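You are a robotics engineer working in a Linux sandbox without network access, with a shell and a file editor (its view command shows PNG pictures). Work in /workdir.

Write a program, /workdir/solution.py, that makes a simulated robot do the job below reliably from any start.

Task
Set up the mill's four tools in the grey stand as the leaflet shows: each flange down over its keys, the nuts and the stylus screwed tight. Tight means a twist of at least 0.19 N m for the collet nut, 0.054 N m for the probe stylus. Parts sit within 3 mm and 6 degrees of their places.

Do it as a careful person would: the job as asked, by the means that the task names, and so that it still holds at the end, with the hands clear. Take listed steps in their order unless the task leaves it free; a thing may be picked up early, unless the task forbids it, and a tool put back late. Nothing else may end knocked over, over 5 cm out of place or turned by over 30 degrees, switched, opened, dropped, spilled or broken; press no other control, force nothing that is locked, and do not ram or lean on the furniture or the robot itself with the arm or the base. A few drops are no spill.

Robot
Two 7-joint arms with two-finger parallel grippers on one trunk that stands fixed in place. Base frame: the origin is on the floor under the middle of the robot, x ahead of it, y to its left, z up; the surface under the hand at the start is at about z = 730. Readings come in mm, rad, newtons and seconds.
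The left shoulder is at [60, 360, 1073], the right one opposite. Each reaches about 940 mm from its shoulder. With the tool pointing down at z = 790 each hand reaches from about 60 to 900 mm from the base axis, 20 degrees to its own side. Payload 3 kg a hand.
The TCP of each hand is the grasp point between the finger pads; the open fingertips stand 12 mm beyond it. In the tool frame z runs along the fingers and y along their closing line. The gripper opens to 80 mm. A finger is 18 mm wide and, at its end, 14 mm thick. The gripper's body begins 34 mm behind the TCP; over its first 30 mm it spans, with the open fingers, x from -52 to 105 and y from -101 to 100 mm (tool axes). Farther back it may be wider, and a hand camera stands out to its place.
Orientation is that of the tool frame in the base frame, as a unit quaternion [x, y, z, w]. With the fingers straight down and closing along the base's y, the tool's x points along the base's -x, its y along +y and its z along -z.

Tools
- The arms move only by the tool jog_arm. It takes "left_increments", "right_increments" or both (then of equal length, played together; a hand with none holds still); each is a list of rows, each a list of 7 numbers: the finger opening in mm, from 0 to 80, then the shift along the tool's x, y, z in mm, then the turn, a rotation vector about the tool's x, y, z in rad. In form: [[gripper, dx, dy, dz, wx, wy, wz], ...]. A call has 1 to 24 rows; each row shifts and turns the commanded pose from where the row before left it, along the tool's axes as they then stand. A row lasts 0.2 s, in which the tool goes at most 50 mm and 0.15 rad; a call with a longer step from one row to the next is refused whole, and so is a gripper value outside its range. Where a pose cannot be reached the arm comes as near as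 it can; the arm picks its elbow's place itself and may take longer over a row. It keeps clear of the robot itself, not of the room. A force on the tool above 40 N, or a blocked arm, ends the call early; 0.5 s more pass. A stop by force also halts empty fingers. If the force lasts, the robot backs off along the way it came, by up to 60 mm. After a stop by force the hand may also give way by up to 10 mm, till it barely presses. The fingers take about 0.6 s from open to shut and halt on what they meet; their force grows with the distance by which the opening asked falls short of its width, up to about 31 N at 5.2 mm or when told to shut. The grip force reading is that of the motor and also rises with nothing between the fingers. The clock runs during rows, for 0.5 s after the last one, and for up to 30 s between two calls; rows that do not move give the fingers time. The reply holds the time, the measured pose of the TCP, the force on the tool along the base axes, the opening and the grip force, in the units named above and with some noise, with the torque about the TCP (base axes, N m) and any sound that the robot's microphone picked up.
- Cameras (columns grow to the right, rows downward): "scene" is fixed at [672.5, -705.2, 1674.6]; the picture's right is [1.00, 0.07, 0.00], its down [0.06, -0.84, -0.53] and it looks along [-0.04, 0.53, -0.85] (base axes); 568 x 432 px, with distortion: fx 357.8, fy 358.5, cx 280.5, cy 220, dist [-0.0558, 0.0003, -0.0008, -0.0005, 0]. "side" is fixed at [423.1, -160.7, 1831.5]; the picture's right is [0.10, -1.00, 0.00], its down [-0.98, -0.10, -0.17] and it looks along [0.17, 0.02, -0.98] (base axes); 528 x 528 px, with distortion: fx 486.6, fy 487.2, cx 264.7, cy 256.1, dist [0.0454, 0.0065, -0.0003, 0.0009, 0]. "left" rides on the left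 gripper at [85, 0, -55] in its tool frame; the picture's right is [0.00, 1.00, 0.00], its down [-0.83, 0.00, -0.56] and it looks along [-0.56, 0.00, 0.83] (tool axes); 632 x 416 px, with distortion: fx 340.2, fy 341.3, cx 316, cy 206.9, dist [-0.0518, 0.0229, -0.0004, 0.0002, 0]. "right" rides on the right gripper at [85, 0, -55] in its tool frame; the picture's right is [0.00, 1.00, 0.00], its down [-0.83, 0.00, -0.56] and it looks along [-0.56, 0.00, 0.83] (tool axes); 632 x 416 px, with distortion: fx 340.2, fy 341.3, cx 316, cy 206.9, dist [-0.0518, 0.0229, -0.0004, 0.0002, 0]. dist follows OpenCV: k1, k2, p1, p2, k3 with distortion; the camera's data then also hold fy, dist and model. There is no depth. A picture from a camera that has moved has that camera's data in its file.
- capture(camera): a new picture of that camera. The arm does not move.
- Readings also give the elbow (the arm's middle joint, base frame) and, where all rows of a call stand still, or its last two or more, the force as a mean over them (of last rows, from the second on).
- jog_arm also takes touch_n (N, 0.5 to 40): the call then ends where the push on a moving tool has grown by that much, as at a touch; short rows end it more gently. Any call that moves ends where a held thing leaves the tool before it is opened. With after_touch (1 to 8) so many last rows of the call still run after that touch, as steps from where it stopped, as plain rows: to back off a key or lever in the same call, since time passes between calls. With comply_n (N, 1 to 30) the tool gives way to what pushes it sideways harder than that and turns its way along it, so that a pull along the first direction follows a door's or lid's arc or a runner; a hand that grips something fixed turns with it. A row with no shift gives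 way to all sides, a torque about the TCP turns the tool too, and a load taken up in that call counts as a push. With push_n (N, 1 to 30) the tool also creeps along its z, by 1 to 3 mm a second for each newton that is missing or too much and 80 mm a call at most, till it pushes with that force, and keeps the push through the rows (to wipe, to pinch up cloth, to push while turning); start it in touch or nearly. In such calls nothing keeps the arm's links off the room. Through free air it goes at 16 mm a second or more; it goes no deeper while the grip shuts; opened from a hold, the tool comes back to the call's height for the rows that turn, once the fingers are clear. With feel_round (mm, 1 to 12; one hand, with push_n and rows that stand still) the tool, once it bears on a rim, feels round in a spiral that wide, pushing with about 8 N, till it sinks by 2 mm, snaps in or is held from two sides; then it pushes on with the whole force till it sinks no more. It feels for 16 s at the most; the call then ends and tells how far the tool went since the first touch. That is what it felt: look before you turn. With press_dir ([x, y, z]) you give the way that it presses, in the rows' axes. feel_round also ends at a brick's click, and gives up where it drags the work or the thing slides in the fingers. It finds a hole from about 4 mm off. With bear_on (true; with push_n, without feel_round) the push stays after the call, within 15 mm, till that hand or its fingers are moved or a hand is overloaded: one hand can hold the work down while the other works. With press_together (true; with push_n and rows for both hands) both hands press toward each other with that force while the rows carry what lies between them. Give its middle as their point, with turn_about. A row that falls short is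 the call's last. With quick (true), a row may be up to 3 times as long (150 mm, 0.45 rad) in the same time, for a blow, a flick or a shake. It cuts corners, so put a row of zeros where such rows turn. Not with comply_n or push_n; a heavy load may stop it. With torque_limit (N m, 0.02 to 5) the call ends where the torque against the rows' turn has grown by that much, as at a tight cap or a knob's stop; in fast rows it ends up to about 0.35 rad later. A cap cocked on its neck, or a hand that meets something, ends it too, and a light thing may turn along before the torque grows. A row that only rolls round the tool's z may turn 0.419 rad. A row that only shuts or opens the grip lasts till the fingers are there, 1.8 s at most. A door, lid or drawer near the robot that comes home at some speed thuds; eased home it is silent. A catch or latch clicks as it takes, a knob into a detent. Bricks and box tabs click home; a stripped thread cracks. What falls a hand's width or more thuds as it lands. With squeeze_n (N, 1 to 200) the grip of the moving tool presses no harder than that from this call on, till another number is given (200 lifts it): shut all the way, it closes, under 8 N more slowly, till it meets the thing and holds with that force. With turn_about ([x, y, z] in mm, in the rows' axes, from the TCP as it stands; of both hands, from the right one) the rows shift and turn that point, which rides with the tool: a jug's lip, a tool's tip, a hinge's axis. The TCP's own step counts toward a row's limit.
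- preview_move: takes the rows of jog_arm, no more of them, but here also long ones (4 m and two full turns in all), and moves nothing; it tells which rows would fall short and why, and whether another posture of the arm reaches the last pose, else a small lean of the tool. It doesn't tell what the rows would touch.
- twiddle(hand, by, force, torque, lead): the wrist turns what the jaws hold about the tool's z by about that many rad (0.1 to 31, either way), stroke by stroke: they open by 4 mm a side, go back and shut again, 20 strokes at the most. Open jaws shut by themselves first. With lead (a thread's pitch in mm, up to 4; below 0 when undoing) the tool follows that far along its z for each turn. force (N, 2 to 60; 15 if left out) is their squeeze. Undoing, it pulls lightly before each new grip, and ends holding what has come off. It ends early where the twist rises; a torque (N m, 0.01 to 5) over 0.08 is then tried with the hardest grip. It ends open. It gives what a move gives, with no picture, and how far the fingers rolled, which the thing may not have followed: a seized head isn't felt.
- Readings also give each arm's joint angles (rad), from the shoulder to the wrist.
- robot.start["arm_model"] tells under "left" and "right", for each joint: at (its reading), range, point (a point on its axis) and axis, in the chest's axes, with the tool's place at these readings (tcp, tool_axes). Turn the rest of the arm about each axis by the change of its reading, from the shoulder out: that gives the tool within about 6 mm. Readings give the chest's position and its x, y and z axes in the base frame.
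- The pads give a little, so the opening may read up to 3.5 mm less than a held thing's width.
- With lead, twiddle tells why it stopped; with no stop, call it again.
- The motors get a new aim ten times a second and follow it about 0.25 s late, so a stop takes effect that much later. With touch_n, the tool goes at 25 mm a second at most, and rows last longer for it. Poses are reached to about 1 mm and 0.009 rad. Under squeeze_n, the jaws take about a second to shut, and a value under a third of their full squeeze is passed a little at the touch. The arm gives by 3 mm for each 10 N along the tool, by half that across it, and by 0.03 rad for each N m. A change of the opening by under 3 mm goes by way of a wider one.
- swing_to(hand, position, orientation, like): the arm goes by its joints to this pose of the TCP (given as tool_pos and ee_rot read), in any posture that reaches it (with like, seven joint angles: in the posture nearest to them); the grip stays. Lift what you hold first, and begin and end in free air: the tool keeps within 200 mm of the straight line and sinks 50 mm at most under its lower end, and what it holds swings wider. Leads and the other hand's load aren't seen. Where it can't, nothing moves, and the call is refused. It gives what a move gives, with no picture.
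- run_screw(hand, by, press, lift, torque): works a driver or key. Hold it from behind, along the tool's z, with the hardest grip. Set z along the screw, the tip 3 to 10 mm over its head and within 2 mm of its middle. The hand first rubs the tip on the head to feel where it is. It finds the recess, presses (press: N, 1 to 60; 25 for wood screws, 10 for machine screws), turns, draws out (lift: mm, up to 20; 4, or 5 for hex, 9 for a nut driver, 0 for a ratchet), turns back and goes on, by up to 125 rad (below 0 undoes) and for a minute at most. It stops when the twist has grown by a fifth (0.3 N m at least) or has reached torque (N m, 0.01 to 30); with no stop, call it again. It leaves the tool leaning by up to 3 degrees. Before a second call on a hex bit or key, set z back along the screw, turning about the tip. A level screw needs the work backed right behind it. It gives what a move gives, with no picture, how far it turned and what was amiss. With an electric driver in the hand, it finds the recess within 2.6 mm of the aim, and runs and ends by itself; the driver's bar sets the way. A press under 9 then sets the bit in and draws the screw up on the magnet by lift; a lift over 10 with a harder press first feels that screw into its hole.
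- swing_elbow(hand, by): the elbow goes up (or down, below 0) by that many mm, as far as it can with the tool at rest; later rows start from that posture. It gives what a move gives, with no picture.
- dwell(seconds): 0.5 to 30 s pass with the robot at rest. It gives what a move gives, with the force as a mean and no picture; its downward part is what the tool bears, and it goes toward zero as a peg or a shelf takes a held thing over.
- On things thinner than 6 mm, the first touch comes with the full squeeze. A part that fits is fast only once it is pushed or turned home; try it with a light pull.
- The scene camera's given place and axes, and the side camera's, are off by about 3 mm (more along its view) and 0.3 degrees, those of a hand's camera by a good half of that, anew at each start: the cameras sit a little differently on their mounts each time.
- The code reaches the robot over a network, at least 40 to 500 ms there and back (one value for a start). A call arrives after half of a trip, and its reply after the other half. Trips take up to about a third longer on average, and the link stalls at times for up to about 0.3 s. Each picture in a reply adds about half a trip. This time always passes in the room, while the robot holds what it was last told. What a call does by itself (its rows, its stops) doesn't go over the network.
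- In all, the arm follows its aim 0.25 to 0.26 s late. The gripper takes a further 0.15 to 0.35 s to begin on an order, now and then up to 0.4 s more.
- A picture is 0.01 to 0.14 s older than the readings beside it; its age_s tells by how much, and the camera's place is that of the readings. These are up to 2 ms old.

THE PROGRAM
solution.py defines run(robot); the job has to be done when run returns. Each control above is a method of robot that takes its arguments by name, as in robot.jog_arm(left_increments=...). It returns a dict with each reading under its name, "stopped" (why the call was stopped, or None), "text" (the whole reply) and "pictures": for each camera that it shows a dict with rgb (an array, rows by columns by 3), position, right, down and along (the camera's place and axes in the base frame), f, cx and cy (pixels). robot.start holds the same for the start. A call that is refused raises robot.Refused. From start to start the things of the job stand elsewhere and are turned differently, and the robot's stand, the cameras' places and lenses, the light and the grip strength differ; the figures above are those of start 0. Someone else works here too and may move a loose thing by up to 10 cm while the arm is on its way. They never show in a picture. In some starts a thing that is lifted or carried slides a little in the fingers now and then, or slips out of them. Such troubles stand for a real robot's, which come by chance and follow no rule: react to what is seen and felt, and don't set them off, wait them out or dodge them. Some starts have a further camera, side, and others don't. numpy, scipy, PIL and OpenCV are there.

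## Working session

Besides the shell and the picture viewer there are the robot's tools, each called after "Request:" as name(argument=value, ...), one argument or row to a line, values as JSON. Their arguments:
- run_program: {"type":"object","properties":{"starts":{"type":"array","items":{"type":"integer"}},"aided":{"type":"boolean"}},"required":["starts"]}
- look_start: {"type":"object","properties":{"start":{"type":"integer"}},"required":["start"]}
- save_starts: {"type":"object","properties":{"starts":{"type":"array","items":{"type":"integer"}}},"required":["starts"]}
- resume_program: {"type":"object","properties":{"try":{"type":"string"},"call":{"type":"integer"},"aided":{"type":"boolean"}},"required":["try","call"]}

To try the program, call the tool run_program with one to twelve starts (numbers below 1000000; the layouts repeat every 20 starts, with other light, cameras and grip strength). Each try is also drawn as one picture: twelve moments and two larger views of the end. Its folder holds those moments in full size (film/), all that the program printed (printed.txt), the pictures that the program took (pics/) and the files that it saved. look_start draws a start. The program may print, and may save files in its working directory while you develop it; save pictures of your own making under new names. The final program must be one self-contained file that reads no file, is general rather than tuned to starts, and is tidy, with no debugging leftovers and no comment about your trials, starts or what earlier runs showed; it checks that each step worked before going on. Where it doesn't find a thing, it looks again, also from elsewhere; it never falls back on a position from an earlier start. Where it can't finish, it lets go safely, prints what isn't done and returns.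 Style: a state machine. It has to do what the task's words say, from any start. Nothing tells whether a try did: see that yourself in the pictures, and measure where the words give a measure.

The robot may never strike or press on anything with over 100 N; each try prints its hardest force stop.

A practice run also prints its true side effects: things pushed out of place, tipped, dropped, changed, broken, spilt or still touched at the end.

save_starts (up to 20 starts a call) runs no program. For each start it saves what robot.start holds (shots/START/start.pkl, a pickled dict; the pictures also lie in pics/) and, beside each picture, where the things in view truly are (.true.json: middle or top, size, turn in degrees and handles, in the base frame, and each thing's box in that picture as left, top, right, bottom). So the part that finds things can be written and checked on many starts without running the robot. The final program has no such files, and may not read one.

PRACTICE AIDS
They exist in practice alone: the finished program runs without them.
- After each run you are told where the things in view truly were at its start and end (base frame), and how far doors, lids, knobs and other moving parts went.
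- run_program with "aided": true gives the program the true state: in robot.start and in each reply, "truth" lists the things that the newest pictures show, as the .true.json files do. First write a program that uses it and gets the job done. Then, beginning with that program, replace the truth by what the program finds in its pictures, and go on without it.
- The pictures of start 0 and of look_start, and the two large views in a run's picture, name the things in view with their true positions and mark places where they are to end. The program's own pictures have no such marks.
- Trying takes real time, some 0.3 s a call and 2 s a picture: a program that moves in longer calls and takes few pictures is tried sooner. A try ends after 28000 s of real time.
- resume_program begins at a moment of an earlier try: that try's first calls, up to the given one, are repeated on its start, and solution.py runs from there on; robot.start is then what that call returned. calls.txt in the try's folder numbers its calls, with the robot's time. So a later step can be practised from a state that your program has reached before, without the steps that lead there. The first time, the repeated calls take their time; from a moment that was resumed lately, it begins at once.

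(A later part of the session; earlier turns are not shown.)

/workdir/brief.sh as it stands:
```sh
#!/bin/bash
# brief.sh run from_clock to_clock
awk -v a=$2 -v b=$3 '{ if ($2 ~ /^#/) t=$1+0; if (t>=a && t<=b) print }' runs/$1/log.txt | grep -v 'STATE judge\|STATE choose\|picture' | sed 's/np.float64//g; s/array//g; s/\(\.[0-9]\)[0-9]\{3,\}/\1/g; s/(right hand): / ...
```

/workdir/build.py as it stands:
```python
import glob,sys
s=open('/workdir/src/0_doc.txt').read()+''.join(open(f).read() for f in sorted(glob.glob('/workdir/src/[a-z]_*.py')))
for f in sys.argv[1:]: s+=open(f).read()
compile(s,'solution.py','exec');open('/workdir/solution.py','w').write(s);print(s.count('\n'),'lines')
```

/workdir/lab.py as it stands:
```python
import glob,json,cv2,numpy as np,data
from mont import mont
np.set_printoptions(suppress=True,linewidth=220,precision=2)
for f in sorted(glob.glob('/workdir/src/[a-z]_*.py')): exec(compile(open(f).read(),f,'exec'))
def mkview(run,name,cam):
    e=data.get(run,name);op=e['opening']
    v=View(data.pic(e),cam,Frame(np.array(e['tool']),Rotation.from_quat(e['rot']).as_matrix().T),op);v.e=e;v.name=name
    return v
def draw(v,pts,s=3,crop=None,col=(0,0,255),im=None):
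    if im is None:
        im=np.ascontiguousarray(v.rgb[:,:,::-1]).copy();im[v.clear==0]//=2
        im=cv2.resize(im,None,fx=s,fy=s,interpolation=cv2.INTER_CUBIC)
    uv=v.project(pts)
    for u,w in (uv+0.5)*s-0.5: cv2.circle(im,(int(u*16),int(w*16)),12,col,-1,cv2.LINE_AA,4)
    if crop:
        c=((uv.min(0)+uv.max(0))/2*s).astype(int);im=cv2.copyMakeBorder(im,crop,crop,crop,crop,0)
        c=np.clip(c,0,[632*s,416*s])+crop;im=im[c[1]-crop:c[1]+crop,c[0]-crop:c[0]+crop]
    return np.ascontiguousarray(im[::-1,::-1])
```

```bash
cd /workdir && sed -n 290,362p src/h_job.py; ./brief.sh 023_start48 0 1000 260
```

```text
                spot = laying(others, self.world, self.part, grip)
                if spot and self.arm.can_reach(*visit(grip.pose), spot):
                    return grip, None, spot
                useless.add((attitude(grip.pose), round(grip.hold.pitch)))
        return None

    def plan_grip(self):
        kind = self.part.kind
        plan = (self.direct_grip(end_grips, kind) or self.direct_grip(side_grips, kind)
                or kind.twist and self.direct_grip(side_grips, kind._replace(twist=0.0))
                or self.interim_grip(flange_grips) or self.interim_grip(side_grips) or self.interim_grip(rough_grips))
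        if not plan:
            raise Trouble("there is no room to grip it")
        return plan

    def grasp(self):
        self.grip, self.landing, self.resting_pose = self.plan_grip()
        self.tried.append((self.part.foot, self.grip.pose))
        self.arm.grip = self.grip.opening
        self.lower(self.grip.pose, 3)
        self.take(self.grip.width)
        self.hold = Hold.of(self.arm.frame, self.part.foot, self.part.axis, self.grip.hold.slot)
        return self.lift

    def lift(self):
        arm = self.arm
        if self.emerge() and self.landing:
            self.resting_pose = arm.pose.raised(-3)
        hangs = self.landing and self.part.kind in HOLDERS and self.hold.slot is None
        if hangs:
            self.hold = self.grip.hold
        if arm.feel([self.surroundings(3).above(arm.pose.raised(8), arm.opening, 8, self.load)], 22):
            arm.holding = False
            raise Trouble("it is stuck")
        return self.straighten if hangs else self.carry if self.landing else self.set_down

    def straighten(self):
        """Finds out how a holder has come to hang in the fingers."""
        self.travel(self.surroundings(12).above(self.arm.pose._replace(roll=0.0), self.arm.opening, 15, self.load))
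        self.check_hold(steps(-75, 75, 1.5))
        plans = self.landings(self.surroundings(2), self.part.kind, self.hold, self.grip.opening)
        self.landing = self.reachable(plans, self.hold)
        return self.carry if self.landing else self.set_down

    def carry(self):
        """Takes the part over its pocket; if it is upright, by way of the strip in front of the stand."""
        world, hold, opening, here = self.world, self.hold, self.arm.opening, self.arm.pose
        centre, relief, length = world.centre(self.part.pocket), self.surroundings(12), self.part.solid.length
        if np.linalg.norm((here.place - centre)[:2]) > 60 and tilt(self.part.axis) < 10:
            turning = world.lane(centre, length)
            yaw = min((self.landing.yaw, bearing(world.stand.frame.axes[1])),
                      key=lambda yaw: max(0.0, -relief.room(hold.pose(turning + 15 * UP, yaw), opening)))
            first = Pose(world.lane(here.place, length), yaw if abs(yaw - here.yaw) < 50 else here.yaw, 0.0)
            way = [hold.pose(world.lane(pose.place, length), pose.yaw)
                   for pose in [first] + between(first, Pose(turning, yaw, 0.0), 70, 90)]
            self.travel(*way[:-1], relief.above(way[-1], opening, 15, self.load))
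        self.travel(relief.above(hold.pose(centre, self.landing.yaw), opening, 18, self.load), stride=22)
        return self.insert

    def check_hold(self, swings=(0.0,)):
        """Measures how far the part has slid along its axis, and by which of these angles it has swung."""
        solid, view = self.part.solid, self.arm.look(self.camera)
        holds, slides = [self.hold.swung(swing) for swing in swings], solid.length / 2 + steps(-16, 4, 0.5)[:, None]
        centres = np.concatenate([to_base(view.hand, hold.foot + slides * hold.axis) for hold in holds])
        axes = np.repeat([hold.axis @ view.hand.axes for hold in holds], len(slides), 0)
        expected = likeness(solid, to_base(view.hand, self.hold.foot + solid.length / 2 * self.hold.axis)[None],
                            self.hold.axis @ view.hand.axes, [view], -1, 0.7)[0]
        for sighting in sightings(solid, centres, axes, -1, [view], LOOSE if len(swings) > 1 else HELD, 4)[:1]:
            hold = Hold.of(view.hand, sighting.foot, sighting.axis, self.hold.slot)
            if sighting.score > max(FAINT, 1.2 * expected) and np.linalg.norm(hold.foot - self.hold.foot) > 2:
                self.hold = hold

    def height(self):
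 0.0 #0 STATE grasp ('probe', 3) att 0
 GRIP Pose(place=([597.8, -80.9, 796.6]), yaw=(-5.4), pitch=15.0, roll=-2.6e-05) op 45.6 merit -1.6 hold Hold(foot=([ 0. , -100.8, 36.5]), axis=([-0., 1., 0.]), slot=None) None Pose(place=([ 507.1, -322.8, 796.5]), yaw=(91.5), pitch=15.0, roll=0.0)
 cpu plan_grip 10.8
 cpu grasp 11.0
 383.8 #6 STATE lift ('probe', 3) att 0
 387.2 #8 STATE set_down ('probe', 3) att 0
 395.1 #12 STATE locate ('probe', 3) att 0
 SEEN judge 0.54 centre [ 525.9 -313.7 761.3] foot z 761.3 tilt 90.0 bearing -178 slot None TRUE [526.0, -314.0, 761.0] yaw 92.0 tilt 90 z [723.0, 800.0]
 399.7 #16 STATE grasp ('probe', 3) att 1
 GRIP Pose(place=([ 468.6, -315.3, 766.3]), yaw=(181.5), pitch=(0.0), roll=(0.0)) op 60.5 merit 10.6 hold Hold(foot=([ 0., 0., 145.]), axis=([ 0., 0., -1.]), slot=None) Landing(yaw=(-2.2), last_yaw=(-2.2), short=(0.0)) 
 cpu grasp 5.1
 419.6 #22 STATE lift ('probe', 3) att 1
 425.2 #23 STATE straighten ('probe', 3) att 1
 HELD [ 33.5 0. 143. ] pitch 13.5 foot [ 501.5 -314.8 747. ] centre [ 482.2 -315.2 827.5] TRUE [482.0, -315.0, 825.0] yaw 81.0 tilt 15 z [735.0, 914.0]
 427.0 #26 STATE carry ('probe', 3) att 1
 435.3 #28 STATE insert ('probe', 3) att 1
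 446.9 #35 4 {'touch_n': 6} [ 670.6 -313.4 892.3] yaw -2 p 14 F [-0.7, -0.1, -8.8] Tz -0.01 op 43.2 j7 -0.597 ['stopped in row 2 TOUCH
 HELD [ 33.5 0. 143. ] pitch 13.5 foot [ 671.5 -313.9 745.4] centre [ 671.4 -313.7 828.2] TRUE [671.0, -314.0, 825.0] yaw -103.0 tilt 2 z [741.0, 910.0]
 entered True [ 670.2 -312.8 824. ] height -78.6
 449.8 #38 STATE locate ('probe', 3) att 1
 SEEN judge 0.65 centre [ 671.2 -313.2 825.3] foot z 742.5 tilt 0.0 bearing 0 slot 76.5 TRUE [671.0, -313.0, 825.0] yaw -104.0 tilt 0 z [742.0, 908.0]
 454.5 #42 STATE grasp ('probe', 3) att 2
 GRIP Pose(place=([ 671.2, -313.2, 883.5]), yaw=(31.5), pitch=(0.0), roll=(0.0)) op 60.5 merit -0.1 hold Hold(foot=([ 0., 0., 141.]), axis=([ 0., 0., -1.]), slot=(45.0)) Landing(yaw=(45.0), last_yaw=(45.0), short=(0.0)) 
 466.2 #48 STATE lift ('probe', 3) att 2
 470.8 #49 STATE carry ('probe', 3) att 2
 472.3 #50 STATE insert ('probe', 3) att 2
 484.6 #57 5 {'touch_n': 6} [ 671. -312.8 878.2] yaw 45 p -0 F [-0.4, 0.8, -9.1] Tz 0.01 op 44.1 j7 -1.253 ['stopped in row 5 TOUCH
 entered True [ 670.2 -312.8 824. ] height -88.6
 487.1 #59 STATE locate ('probe', 3) att 2
 SEEN judge 0.79 centre [ 670.1 -313.5 818.5] foot z 735.7 tilt 0.0 bearing 0 slot 90.0 TRUE [670.0, -313.0, 818.0] yaw -90.0 tilt 0 z [735.0, 901.0]
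 492.1 #63 STATE finish ('probe', 3) att 2
```

View /workdir/runs/023_start48/film.png

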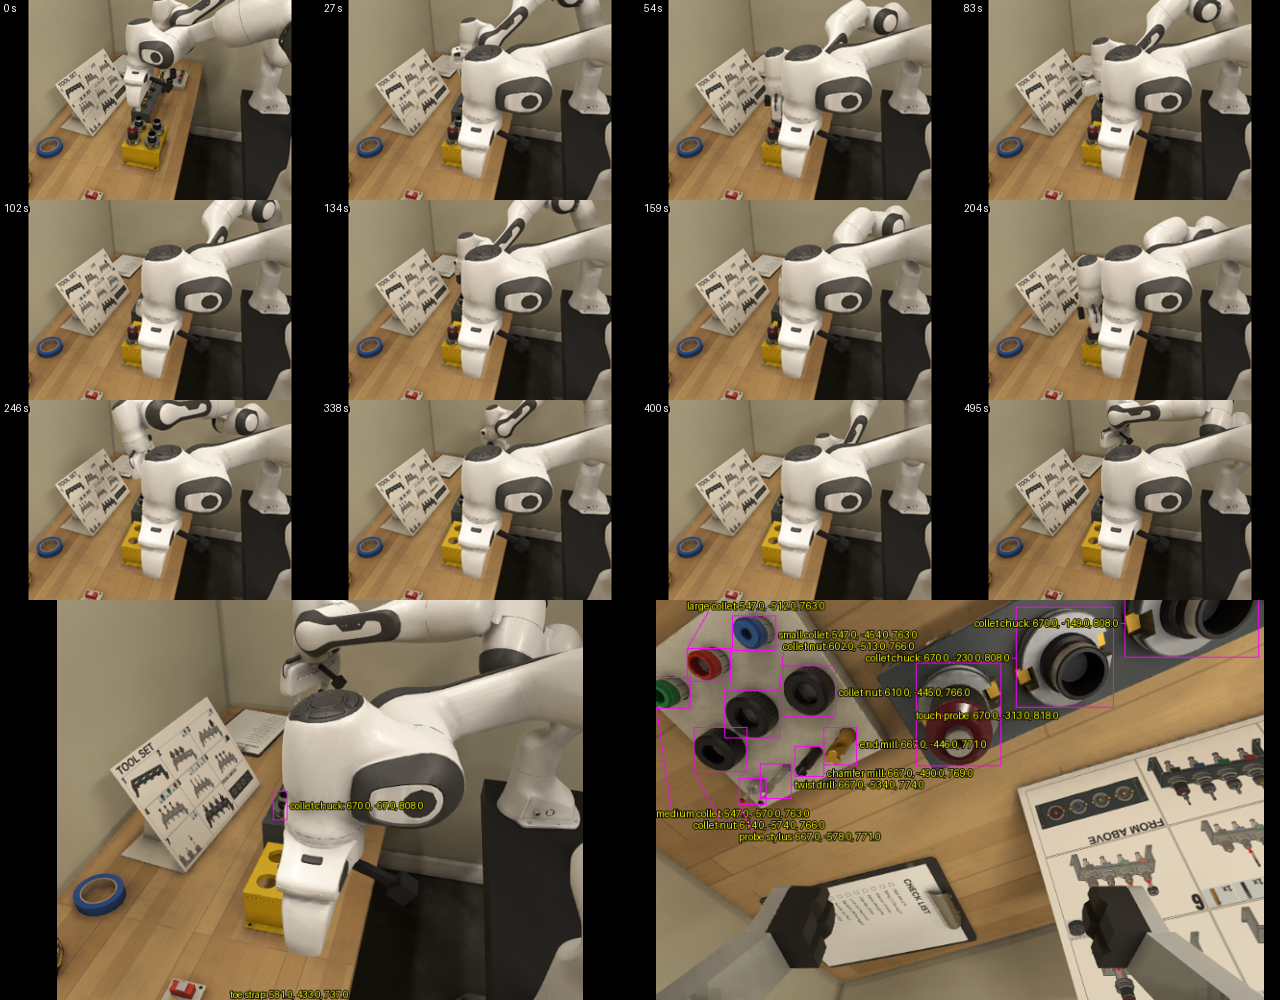

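```bash
cd /workdir && ./brief.sh 022_start48 195 365 260 XXXX | head -80; cat exp/inject.py; cat story.py | head -60
```

```text
 196.3 #105 10 [636.9 170.4 932.7] yaw 55 p -0 F [0.3, -0.1, 0.5] Tz 0.01 op 79.5 j7 -0.131 
 199.3 #107 10 [637.5 173.3 934.2] yaw -18 p -0 F [-0.8, -0.7, 1.1] Tz 0.05 op 79.5 j7 1.086 
 SEEN judge 0.53 centre [640.9 173.2 818.1] foot z 735.4 tilt 0.3 bearing 27 slot 105.0 
 199.3 #108 STATE grasp ('probe', 3) att 1
 GRIP Pose(place=([641.1, 173.4, 876.4]), yaw=(30.0), pitch=(-0.2), roll=(0.0)) op 60.5 merit -0.1 hold Hold(foot=([ 0., 0., 141.]), axis=([-0., -0., -1.]), slot=(75.0)) Landing(yaw=(15.0), last_yaw=(15.0), short=(0.0)) 
 202.4 #110 6 [639.9 171.9 929.9] yaw 30 p -0 F [-0.7, -0.6, -0.1] Tz 0.0 op 60.5 j7 0.276 
 203.7 #111 3 {'touch_n': 6} [640.1 172.4 915.2] yaw 30 p -0 F [-1.2, 0.4, 0.1] Tz 0.0 op 60.5 j7 0.281 
 204.6 #112 1 [641. 172.7 915.5] yaw 30 p -0 F [0.5, -0.1, -0.3] Tz 0.0 op 60.5 j7 0.279 
 207.5 #113 11 {'touch_n': 6} [641. 173.7 875.6] yaw 30 p -0 F [0.6, 0.8, 0.0] Tz -0.01 op 60.5 j7 0.283 
 209.2 #114 3 [641.1 173.6 875.7] yaw 30 p -0 F [1.1, 0.5, 0.6] Tz 0.03 op 43.6 j7 0.283 
 209.2 #114 STATE lift ('probe', 3) att 1
 213.9 #115 20 {'touch_n': 22} [640.4 173.6 971. ] yaw 30 p -0 F [-0.7, 0.6, -9.5] Tz 0.04 op 43.6 j7 0.272 
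 213.9 #115 STATE carry ('probe', 3) att 1
 218.3 #116 19 [ 553.8 -188.6 886.6] yaw 15 p 0 F [-0.8, 1.7, 0.4] Tz 0.0 op 45.7 j7 0.086 ['stopped in row 17 the force on the tool passed its limit at 40 N (the readings are from after th']
 TROUBLE Trouble('the arm was stopped (blocked)')
 218.3 #116 STATE recover ('probe', 3) att 1
 218.3 #116 STATE set_down ('probe', 3) att 2
 221.5 #117 11 [642.3 173.5 978.5] yaw 30 p -0 F [0.2, -0.1, 0.4] Tz -0.06 op 0.0 j7 0.274 
 TROUBLE Dropped('it slipped out of the fingers')
 221.5 #117 STATE recover ('probe', 3) att 2
 222.8 #118 1 [642.5 173.8 978.6] yaw 30 p -0 F [-0.1, 0.5, -0.5] Tz 0.01 op 10.0 j7 0.269 
 224.0 #119 2 [613.4 146.1 991.6] yaw 30 p -0 F [0.0, 0.0, 0.0] Tz -0.02 op 10.0 j7 0.288 
 226.3 #120 4 [ 613. 145.7 1057.7] yaw 30 p -0 F [-0.4, -0.3, -1.0] Tz 0.01 op 80.2 j7 0.279 
 229.4 #121 0 {'hand': 'right', 'position': [500, -300, 1100], 'orientation': [0, 1, 0, 0], 'like': [0.1, -0.3, 0.1, 2.45, 0.03, 1.0, 0.2]} [ 500.5 -300.5 1100.2] yaw -0 p -0 F [-0.8, -0.1, 0.5] Tz 0.0 op 80.2 j7 0.133 
 229.4 #121 STATE locate ('probe', 3) att 3
 232.7 #122 12 [637.4 174.3 937.3] yaw -3 p 0 F [0.4, -0.6, 0.6] Tz 0.01 op 80.2 j7 0.869 
 235.8 #124 10 [638.2 172.8 935.6] yaw 70 p 0 F [0.1, -0.1, -1.0] Tz -0.01 op 80.2 j7 -0.361 
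 SEEN search 0.00 centre [640.9 173.2 818.1] foot z 735.4 tilt 0.3 bearing 27 slot 105.0 
 235.8 #125 STATE search ('probe', 3) att 3.5
 240.6 #126 15 [ 600.7 -477.5 1100.6] yaw -0 p -20 F [0.0, -0.3, -0.2] Tz 0.06 op 80.2 j7 -0.182 
 243.1 #128 7 [ 598.4 -178.3 1101. ] yaw 0 p -20 F [-0.3, -1.3, 0.3] Tz -0.01 op 80.2 j7 0.312 
 245.8 #130 7 [ 587.5 92.6 1100. ] yaw 0 p -20 F [0.3, 0.4, 0.7] Tz -0.01 op 80.2 j7 0.754 
 250.1 #132 15 [ 594.8 -532.8 924.8] yaw 60 p -10 F [0.3, 0.4, -0.6] Tz -0.03 op 80.2 j7 -1.154 
 253.2 #134 10 [ 583.5 -504.3 924.4] yaw -15 p -10 F [0.5, -0.3, 0.2] Tz 0.01 op 80.2 j7 -0.014 
 cpu search 13.0
 LEADS None [(0.46, ([572.2, -95. , 761.2]), 90), (0.31, ([ 670.2, -312.8, 817.8]), 0), (0.19, ([573.6, -84.6, 747.1]), 74), (0.11, ([629.5, -59.7, 767.2]), 84), (0.1, ([ 548.1, -118.4, 763.3]), 79)]
 cpu search 13.0
 253.2 #135 STATE follow_lead ('probe', 3) att 6.5
 253.2 #135 STATE locate ('probe', 3) att 6.5
 268.9 #136 10 [570.8 -92.7 833.1] yaw -18 p 0 F [-0.2, -0.4, -0.3] Tz 0.02 op 80.2 j7 0.895 
 272.2 #138 11 [ 556.5 -115.6 871.6] yaw 55 p 0 F [-0.7, -0.6, 0.3] Tz -0.04 op 80.2 j7 -0.333 
 SEEN judge 0.50 centre [572.2 -95.3 761.3] foot z 761.3 tilt 90.0 bearing 80 slot None 
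 272.2 #139 STATE grasp ('probe', 3) att 7.5
 GRIP Pose(place=([ 557.6, -175.6, 766.1]), yaw=(30.0), pitch=(15.0), roll=0.0) op 80 merit -1.0 hold Hold(foot=([ 1.6, -0. , 4.6]), axis=([-1. , 0. , 0.3]), slot=None) None Pose(place=([ 555.2, -395.2, 766.1]), yaw=(91.2), pitch=15.0, roll=0.0)
 cpu plan_grip 39.8
 304.6 #141 4 [ 558.3 -174.3 804.3] yaw 30 p 15 F [0.6, 0.5, -0.5] Tz 0.02 op 80.2 j7 0.002 
 306.0 #142 3 {'touch_n': 6} [ 558.3 -174.1 789.9] yaw 30 p 15 F [-0.7, -0.1, 0.1] Tz -0.01 op 80.2 j7 0.009 
 306.9 #143 1 [ 557.1 -176.1 791.7] yaw 30 p 15 F [0.2, -0.1, 0.0] Tz 0.0 op 80.2 j7 0.014 
 309.2 #144 8 {'touch_n': 6} [ 556.9 -175.9 766.2] yaw 30 p 15 F [-0.1, 0.4, 0.7] Tz 0.01 op 80.2 j7 0.021 
 311.1 #145 3 [ 556.9 -176. 766.3] yaw 30 p 15 F [0.4, -0.3, -0.7] Tz -0.01 op 0.0 j7 0.021 
 TROUBLE Trouble('the fingers did not close on it')
 311.1 #145 STATE recover ('probe', 3) att 7.5
 312.4 #146 1 [ 556.9 -175.9 766.3] yaw 30 p 15 F [0.8, -0.5, -0.4] Tz 0.0 op 9.8 j7 0.021 
 313.6 #147 2 [ 557.2 -176.6 798.8] yaw 30 p 15 F [0.5, -0.1, 0.5] Tz 0.01 op 9.8 j7 0.009 
 317.1 #148 10 [ 557.3 -175.5 1060.3] yaw 30 p 15 F [0.1, -0.8, -0.7] Tz 0.03 op 80.1 j7 -0.304 
 318.8 #149 0 {'hand': 'right', 'position': [500, -300, 1100], 'orientation': [0, 1, 0, 0], 'like': [0.1, -0.3, 0.1, 2.45, 0.03, 1.0, 0.2]} [ 500.1 -300.5 1099.8] yaw 0 p -0 F [0.1, -0.7, -0.1] Tz -0.03 op 80.1 j7 0.127 
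 318.8 #149 STATE locate ('probe', 3) att 8.5
 321.3 #150 8 [571.1 -95.6 833.3] yaw -4 p 0 F [-0.6, 1.1, 0.7] Tz -0.01 op 80.1 j7 0.632 
 324.4 #152 10 [ 562. -120.1 872.4] yaw 70 p -0 F [-0.5, -0.3, 0.3] Tz -0.01 op 80.1 j7 -0.6 
 SEEN search 0.00 centre [572.2 -95.3 761.3] foot z 761.3 tilt 90.0 bearing 80 slot None 
 324.4 #153 STATE search ('probe', 3) att 9.0
 329.1 #154 10 [ 599.5 -479.9 1102.6] yaw -0 p -20 F [0.1, 0.7, -0.6] Tz 0.02 op 80.1 j7 -0.175 
 331.6 #156 7 [ 600.3 -180.8 1098.7] yaw 0 p -20 F [0.1, -1.5, 0.1] Tz -0.02 op 80.1 j7 0.319 
 334.2 #158 7 [ 591.5 91.6 1099.4] yaw -0 p -20 F [-0.8, 0.0, 0.0] Tz 0.01 op 80.1 j7 0.752 
 338.3 #160 15 [ 594.7 -533.1 926.1] yaw 60 p -10 F [-0.4, 0.6, 0.9] Tz 0.02 op 80.1 j7 -1.138 
 341.4 #162 10 [ 583.2 -505. 925.2] yaw -15 p -10 F [-0.1, -1.1, -1.2] Tz 0.01 op 80.1 j7 -0.007 
 cpu search 14.5
 LEADS None [(0.39, ([ 605.7, -100.1, 760.7]), 91), (0.31, ([ 670.2, -312.8, 817.8]), 0), (0.22, ([ 600.9, -110.7, 769.6]), 121), (0.1, ([595.5, -50.8, 800.5]), 151), (0.1, ([563.2, -59.5, 751.7]), 82)]
 cpu search 14.5
 341.4 #163 STATE follow_lead ('probe', 3) att 12.0
 341.4 #163 STATE locate ('probe', 3) att 12.0
 358.9 #164 10 [588.7 -93.9 858. ] yaw -20 p 0 F [-0.3, -1.0, -0.3] Tz -0.03 op 80.1 j7 0.904 
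 362.2 #166 11 [ 584.7 -128.3 884.5] yaw 53 p 0 F [0.1, 0.1, -0.7] Tz -0.01 op 80.1 j7 -0.335 
 SEEN judge 0.56 centre [605.5 -99.8 761.3] foot z 761.3 tilt 90.0 bearing 85 slot None 
 362.2 #167 STATE grasp ('probe', 3) att 13.0
 TROUBLE Trouble('there is no room to grip it')
 362.2 #167 STATE recover ('probe', 3) att 13.0

# ======== injected drops
import random as _random
_INJ=dict(phase=None,at=None,done=set(),p=lambda J:0.3 if J.part.kind in HOLDERS else 0.45)
_play0=Arm.play
def _arm(name):
    f=getattr(Job,name)
    @functools.wraps(f)
    def g(s):
        key=(s.part.kind.name,s.part.pocket)
        if name=='lift' and key not in _INJ['done']:
            _INJ['done'].add(key)
            _INJ['phase']=_random.choice(['lift']+['carry']*7+['insert']*2) if _random.random()<_INJ['p'](s) else None
        _INJ['armed']=_INJ['phase']==name
        if _INJ['armed']: _INJ['phase']=None
        return f(s)
    setattr(Job,name,g)
for _n in('lift','carry','insert'): _arm(_n)
def _play(s,poses,*a,**k):
    if _INJ.pop('armed',False) and len(poses)>2:
        i=_random.randrange(len(poses)-1);_log('  INJECT %d/%d'%(i,len(poses)),poses[min(i+1,len(poses)-1)].place)
        rows=rows_through(s.aim,poses[:i+3],0.0);op=min(80,s.opening+9)
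        for r in rows[i:]: r[0]=op
        for j in range(0,len(rows),24): s.jog(rows[j:j+24])
        s.aim=poses[:i+3][-1];s.yaw=s.aim.yaw;s.grip=op;s.holding=False
        raise Dropped('injected')
    return _play0(s,poses,*a,**k)
Arm.play=_play
def _MAIN(J):
    _random.seed(int(J.robot.start['right_tool_pos'][0]*10+J.robot.start['left_tool_pos'][1]*1000)+_SEED);J.run()
_SEED=0
"""story.py run... : one line per step that had trouble"""
import sys,re,glob
full='-f' in sys.argv
for d in [d for a in sys.argv[1:] if a[0]!='-' for d in sorted(glob.glob('runs/'+a+'*'),key=lambda x:int(x.split('start')[1]))]:
    try: L=open(d+'/log.txt').read().replace('np.float64','').replace('np.int64','').replace('array','').split('\n')
    except OSError: print(d,'no log');continue
    steps=[];cur=None
    n=lambda s:[round(float(x)) for x in re.findall(r'-?\d+\.?\d*(?:e-?\d+)?',s)]
    for l in L:
        m=re.search(r"^ *([\d.]+) #(\d+) STATE (\w+) (.*) att",l)
        if m:
            t,st,who=m.group(1),m.group(3),m.group(4)
            if st=='choose': cur=dict(who=None,ev=[],bad=False,t=t);steps.append(cur)
            elif cur:
                if st!='finish': cur['who']=who
                if st=='give_up': cur['ev'].append('**GIVE UP**');cur['bad']=True
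                if st=='screw': cur['ev'].append('screw')
            continue
        if not cur: 
            if 'TROUBLE' in l: print(d,l)
            continue
        if 'Traceback' in l: cur['ev'].append('**CRASH**');cur['bad']=True
        if 'INJECT' in l: cur['ev'].append('INJ%s'%n(l.split('[')[1]));cur['bad']=True
        elif 'TROUBLE' in l and 'injected' not in l: cur['ev'].append('!!%s@%s'%(l.split('(',1)[1][1:-2][:60],t));cur['bad']=True
        elif 'LEADS' in l: cur['ev'].append('search');cur['bad']=True
        elif 'SEEN' in l:
            m=re.search(r'SEEN (\w+) ([\d.]+) centre (\[.*?\]) foot z \S+ tilt (\S+) bearing (\S+) slot \S+ ?(?:TRUE (\[.*?\]) yaw (\S+) tilt (\S+))?',l)
            if m.group(1)!='judge': cur['ev'].append('miss'+('(true %s t%s)'%(n(m.group(6)),m.group(8)) if m.group(6) and full else ''));continue
            c=n(m.group(3));e=''
            if m.group(6):
                T=n(m.group(6));err=max(abs(a-b) for a,b in zip(c,T));te=abs(float(m.group(8))-float(m.group(4)))
                if err>4 or te>5: e='(TRUE %s t%s)'%(T,m.group(8))
            else: e='(no truth)'
            cur['ev'].append('%s%s%s'%(str(c).replace(' ',''),' t%.0f b%s'%(float(m.group(4)),m.group(5)) if float(m.group(4))>3 else '',e))
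        elif 'GRIP' in l:
            m=re.search(r'yaw=\(?([-\d.e]+)\)?, pitch=\(?([-\d.e]+)\)?, roll=\(?([-\d.e]+)',l);g=[round(float(x)) for x in m.groups()]
            cur['ev'].append('%s(%d,%d%s)'%('G' if 'Landing' in l else 'lay',g[0],g[1],',r%d'%g[2] if g[2] else ''))
        elif 'HELD' in l: cur['ev'].append('held p%s'%re.search(r'pitch (\S+)',l).group(1))
        elif 'entered False' in l:
            if cur['ev'][-1].startswith('rim'): cur['ev'][-1]='rim%d'%(int(cur['ev'][-1][3:])+1)
            else: cur['ev'].append('rim1')
    print('==',d,'clock',t)
    for s in steps:
        if s['bad'] or len(s['ev'])>6: print(' ',s['t'],s['who'],' '.join(s['ev'][2:] if not full else s['ev']).replace(', ',',')[:2500 if full else 620])
```

```bash
cd /workdir && python build.py debug.py && python mock.py 2>&1 | tail -5 && rm -rf src_024 && cp -r src src_024
```

```text
2078 lines
  658 354 grasp nut Pose(place=array([ 610.93, -573.34,  774.06]), yaw=np.float64(112.0), pitch=np.float64(-35.0), roll=np.float64(0.0)) 59 Landing(yaw=np.float64(7.958621370071725), last_yaw=np.float64(-92.04137862992827), short=np.float64(0.0)) 2.6s  
  866 471 screw nut Pose(place=array([ 610.93, -573.34,  774.06]), yaw=np.float64(112.0), pitch=np.float64(-35.0), roll=np.float64(0.0)) 59 Landing(yaw=np.float64(7.958621370071725), last_yaw=np.float64(-92.04137862992827), short=np.float64(0.0)) 0.4s -35.0 (array([ 670.  , -230.8 ,  872.61]), Landing(yaw=np.float64(7.958621370071725), last_yaw=np.float64(-68.04137862992827), short=np.float64(0.6140938200331221)))
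  886 480 grasp stylus Pose(place=array([ 667., -578.,  769.]), yaw=np.float64(20.0), pitch=np.float64(0.0), roll=np.float64(0.0)) 31 Landing(yaw=np.float64(20.424473325016635), last_yaw=np.float64(-99.57552667498337), short=np.float64(0.0)) 0.3s  
  986 527 screw stylus Pose(place=array([ 667., -578.,  769.]), yaw=np.float64(20.0), pitch=np.float64(0.0), roll=np.float64(0.0)) 31 Landing(yaw=np.float64(20.424473325016635), last_yaw=np.float64(-99.57552667498337), short=np.float64(0.0)) 0.4s 0.0 (array([ 670.01, -312.8 ,  894.  ]), Landing(yaw=np.float64(192.42447332501663), last_yaw=np.float64(-99.57552667498337), short=np.float64(0.0)))
991.7000000000634 531 22.36630129814148
```

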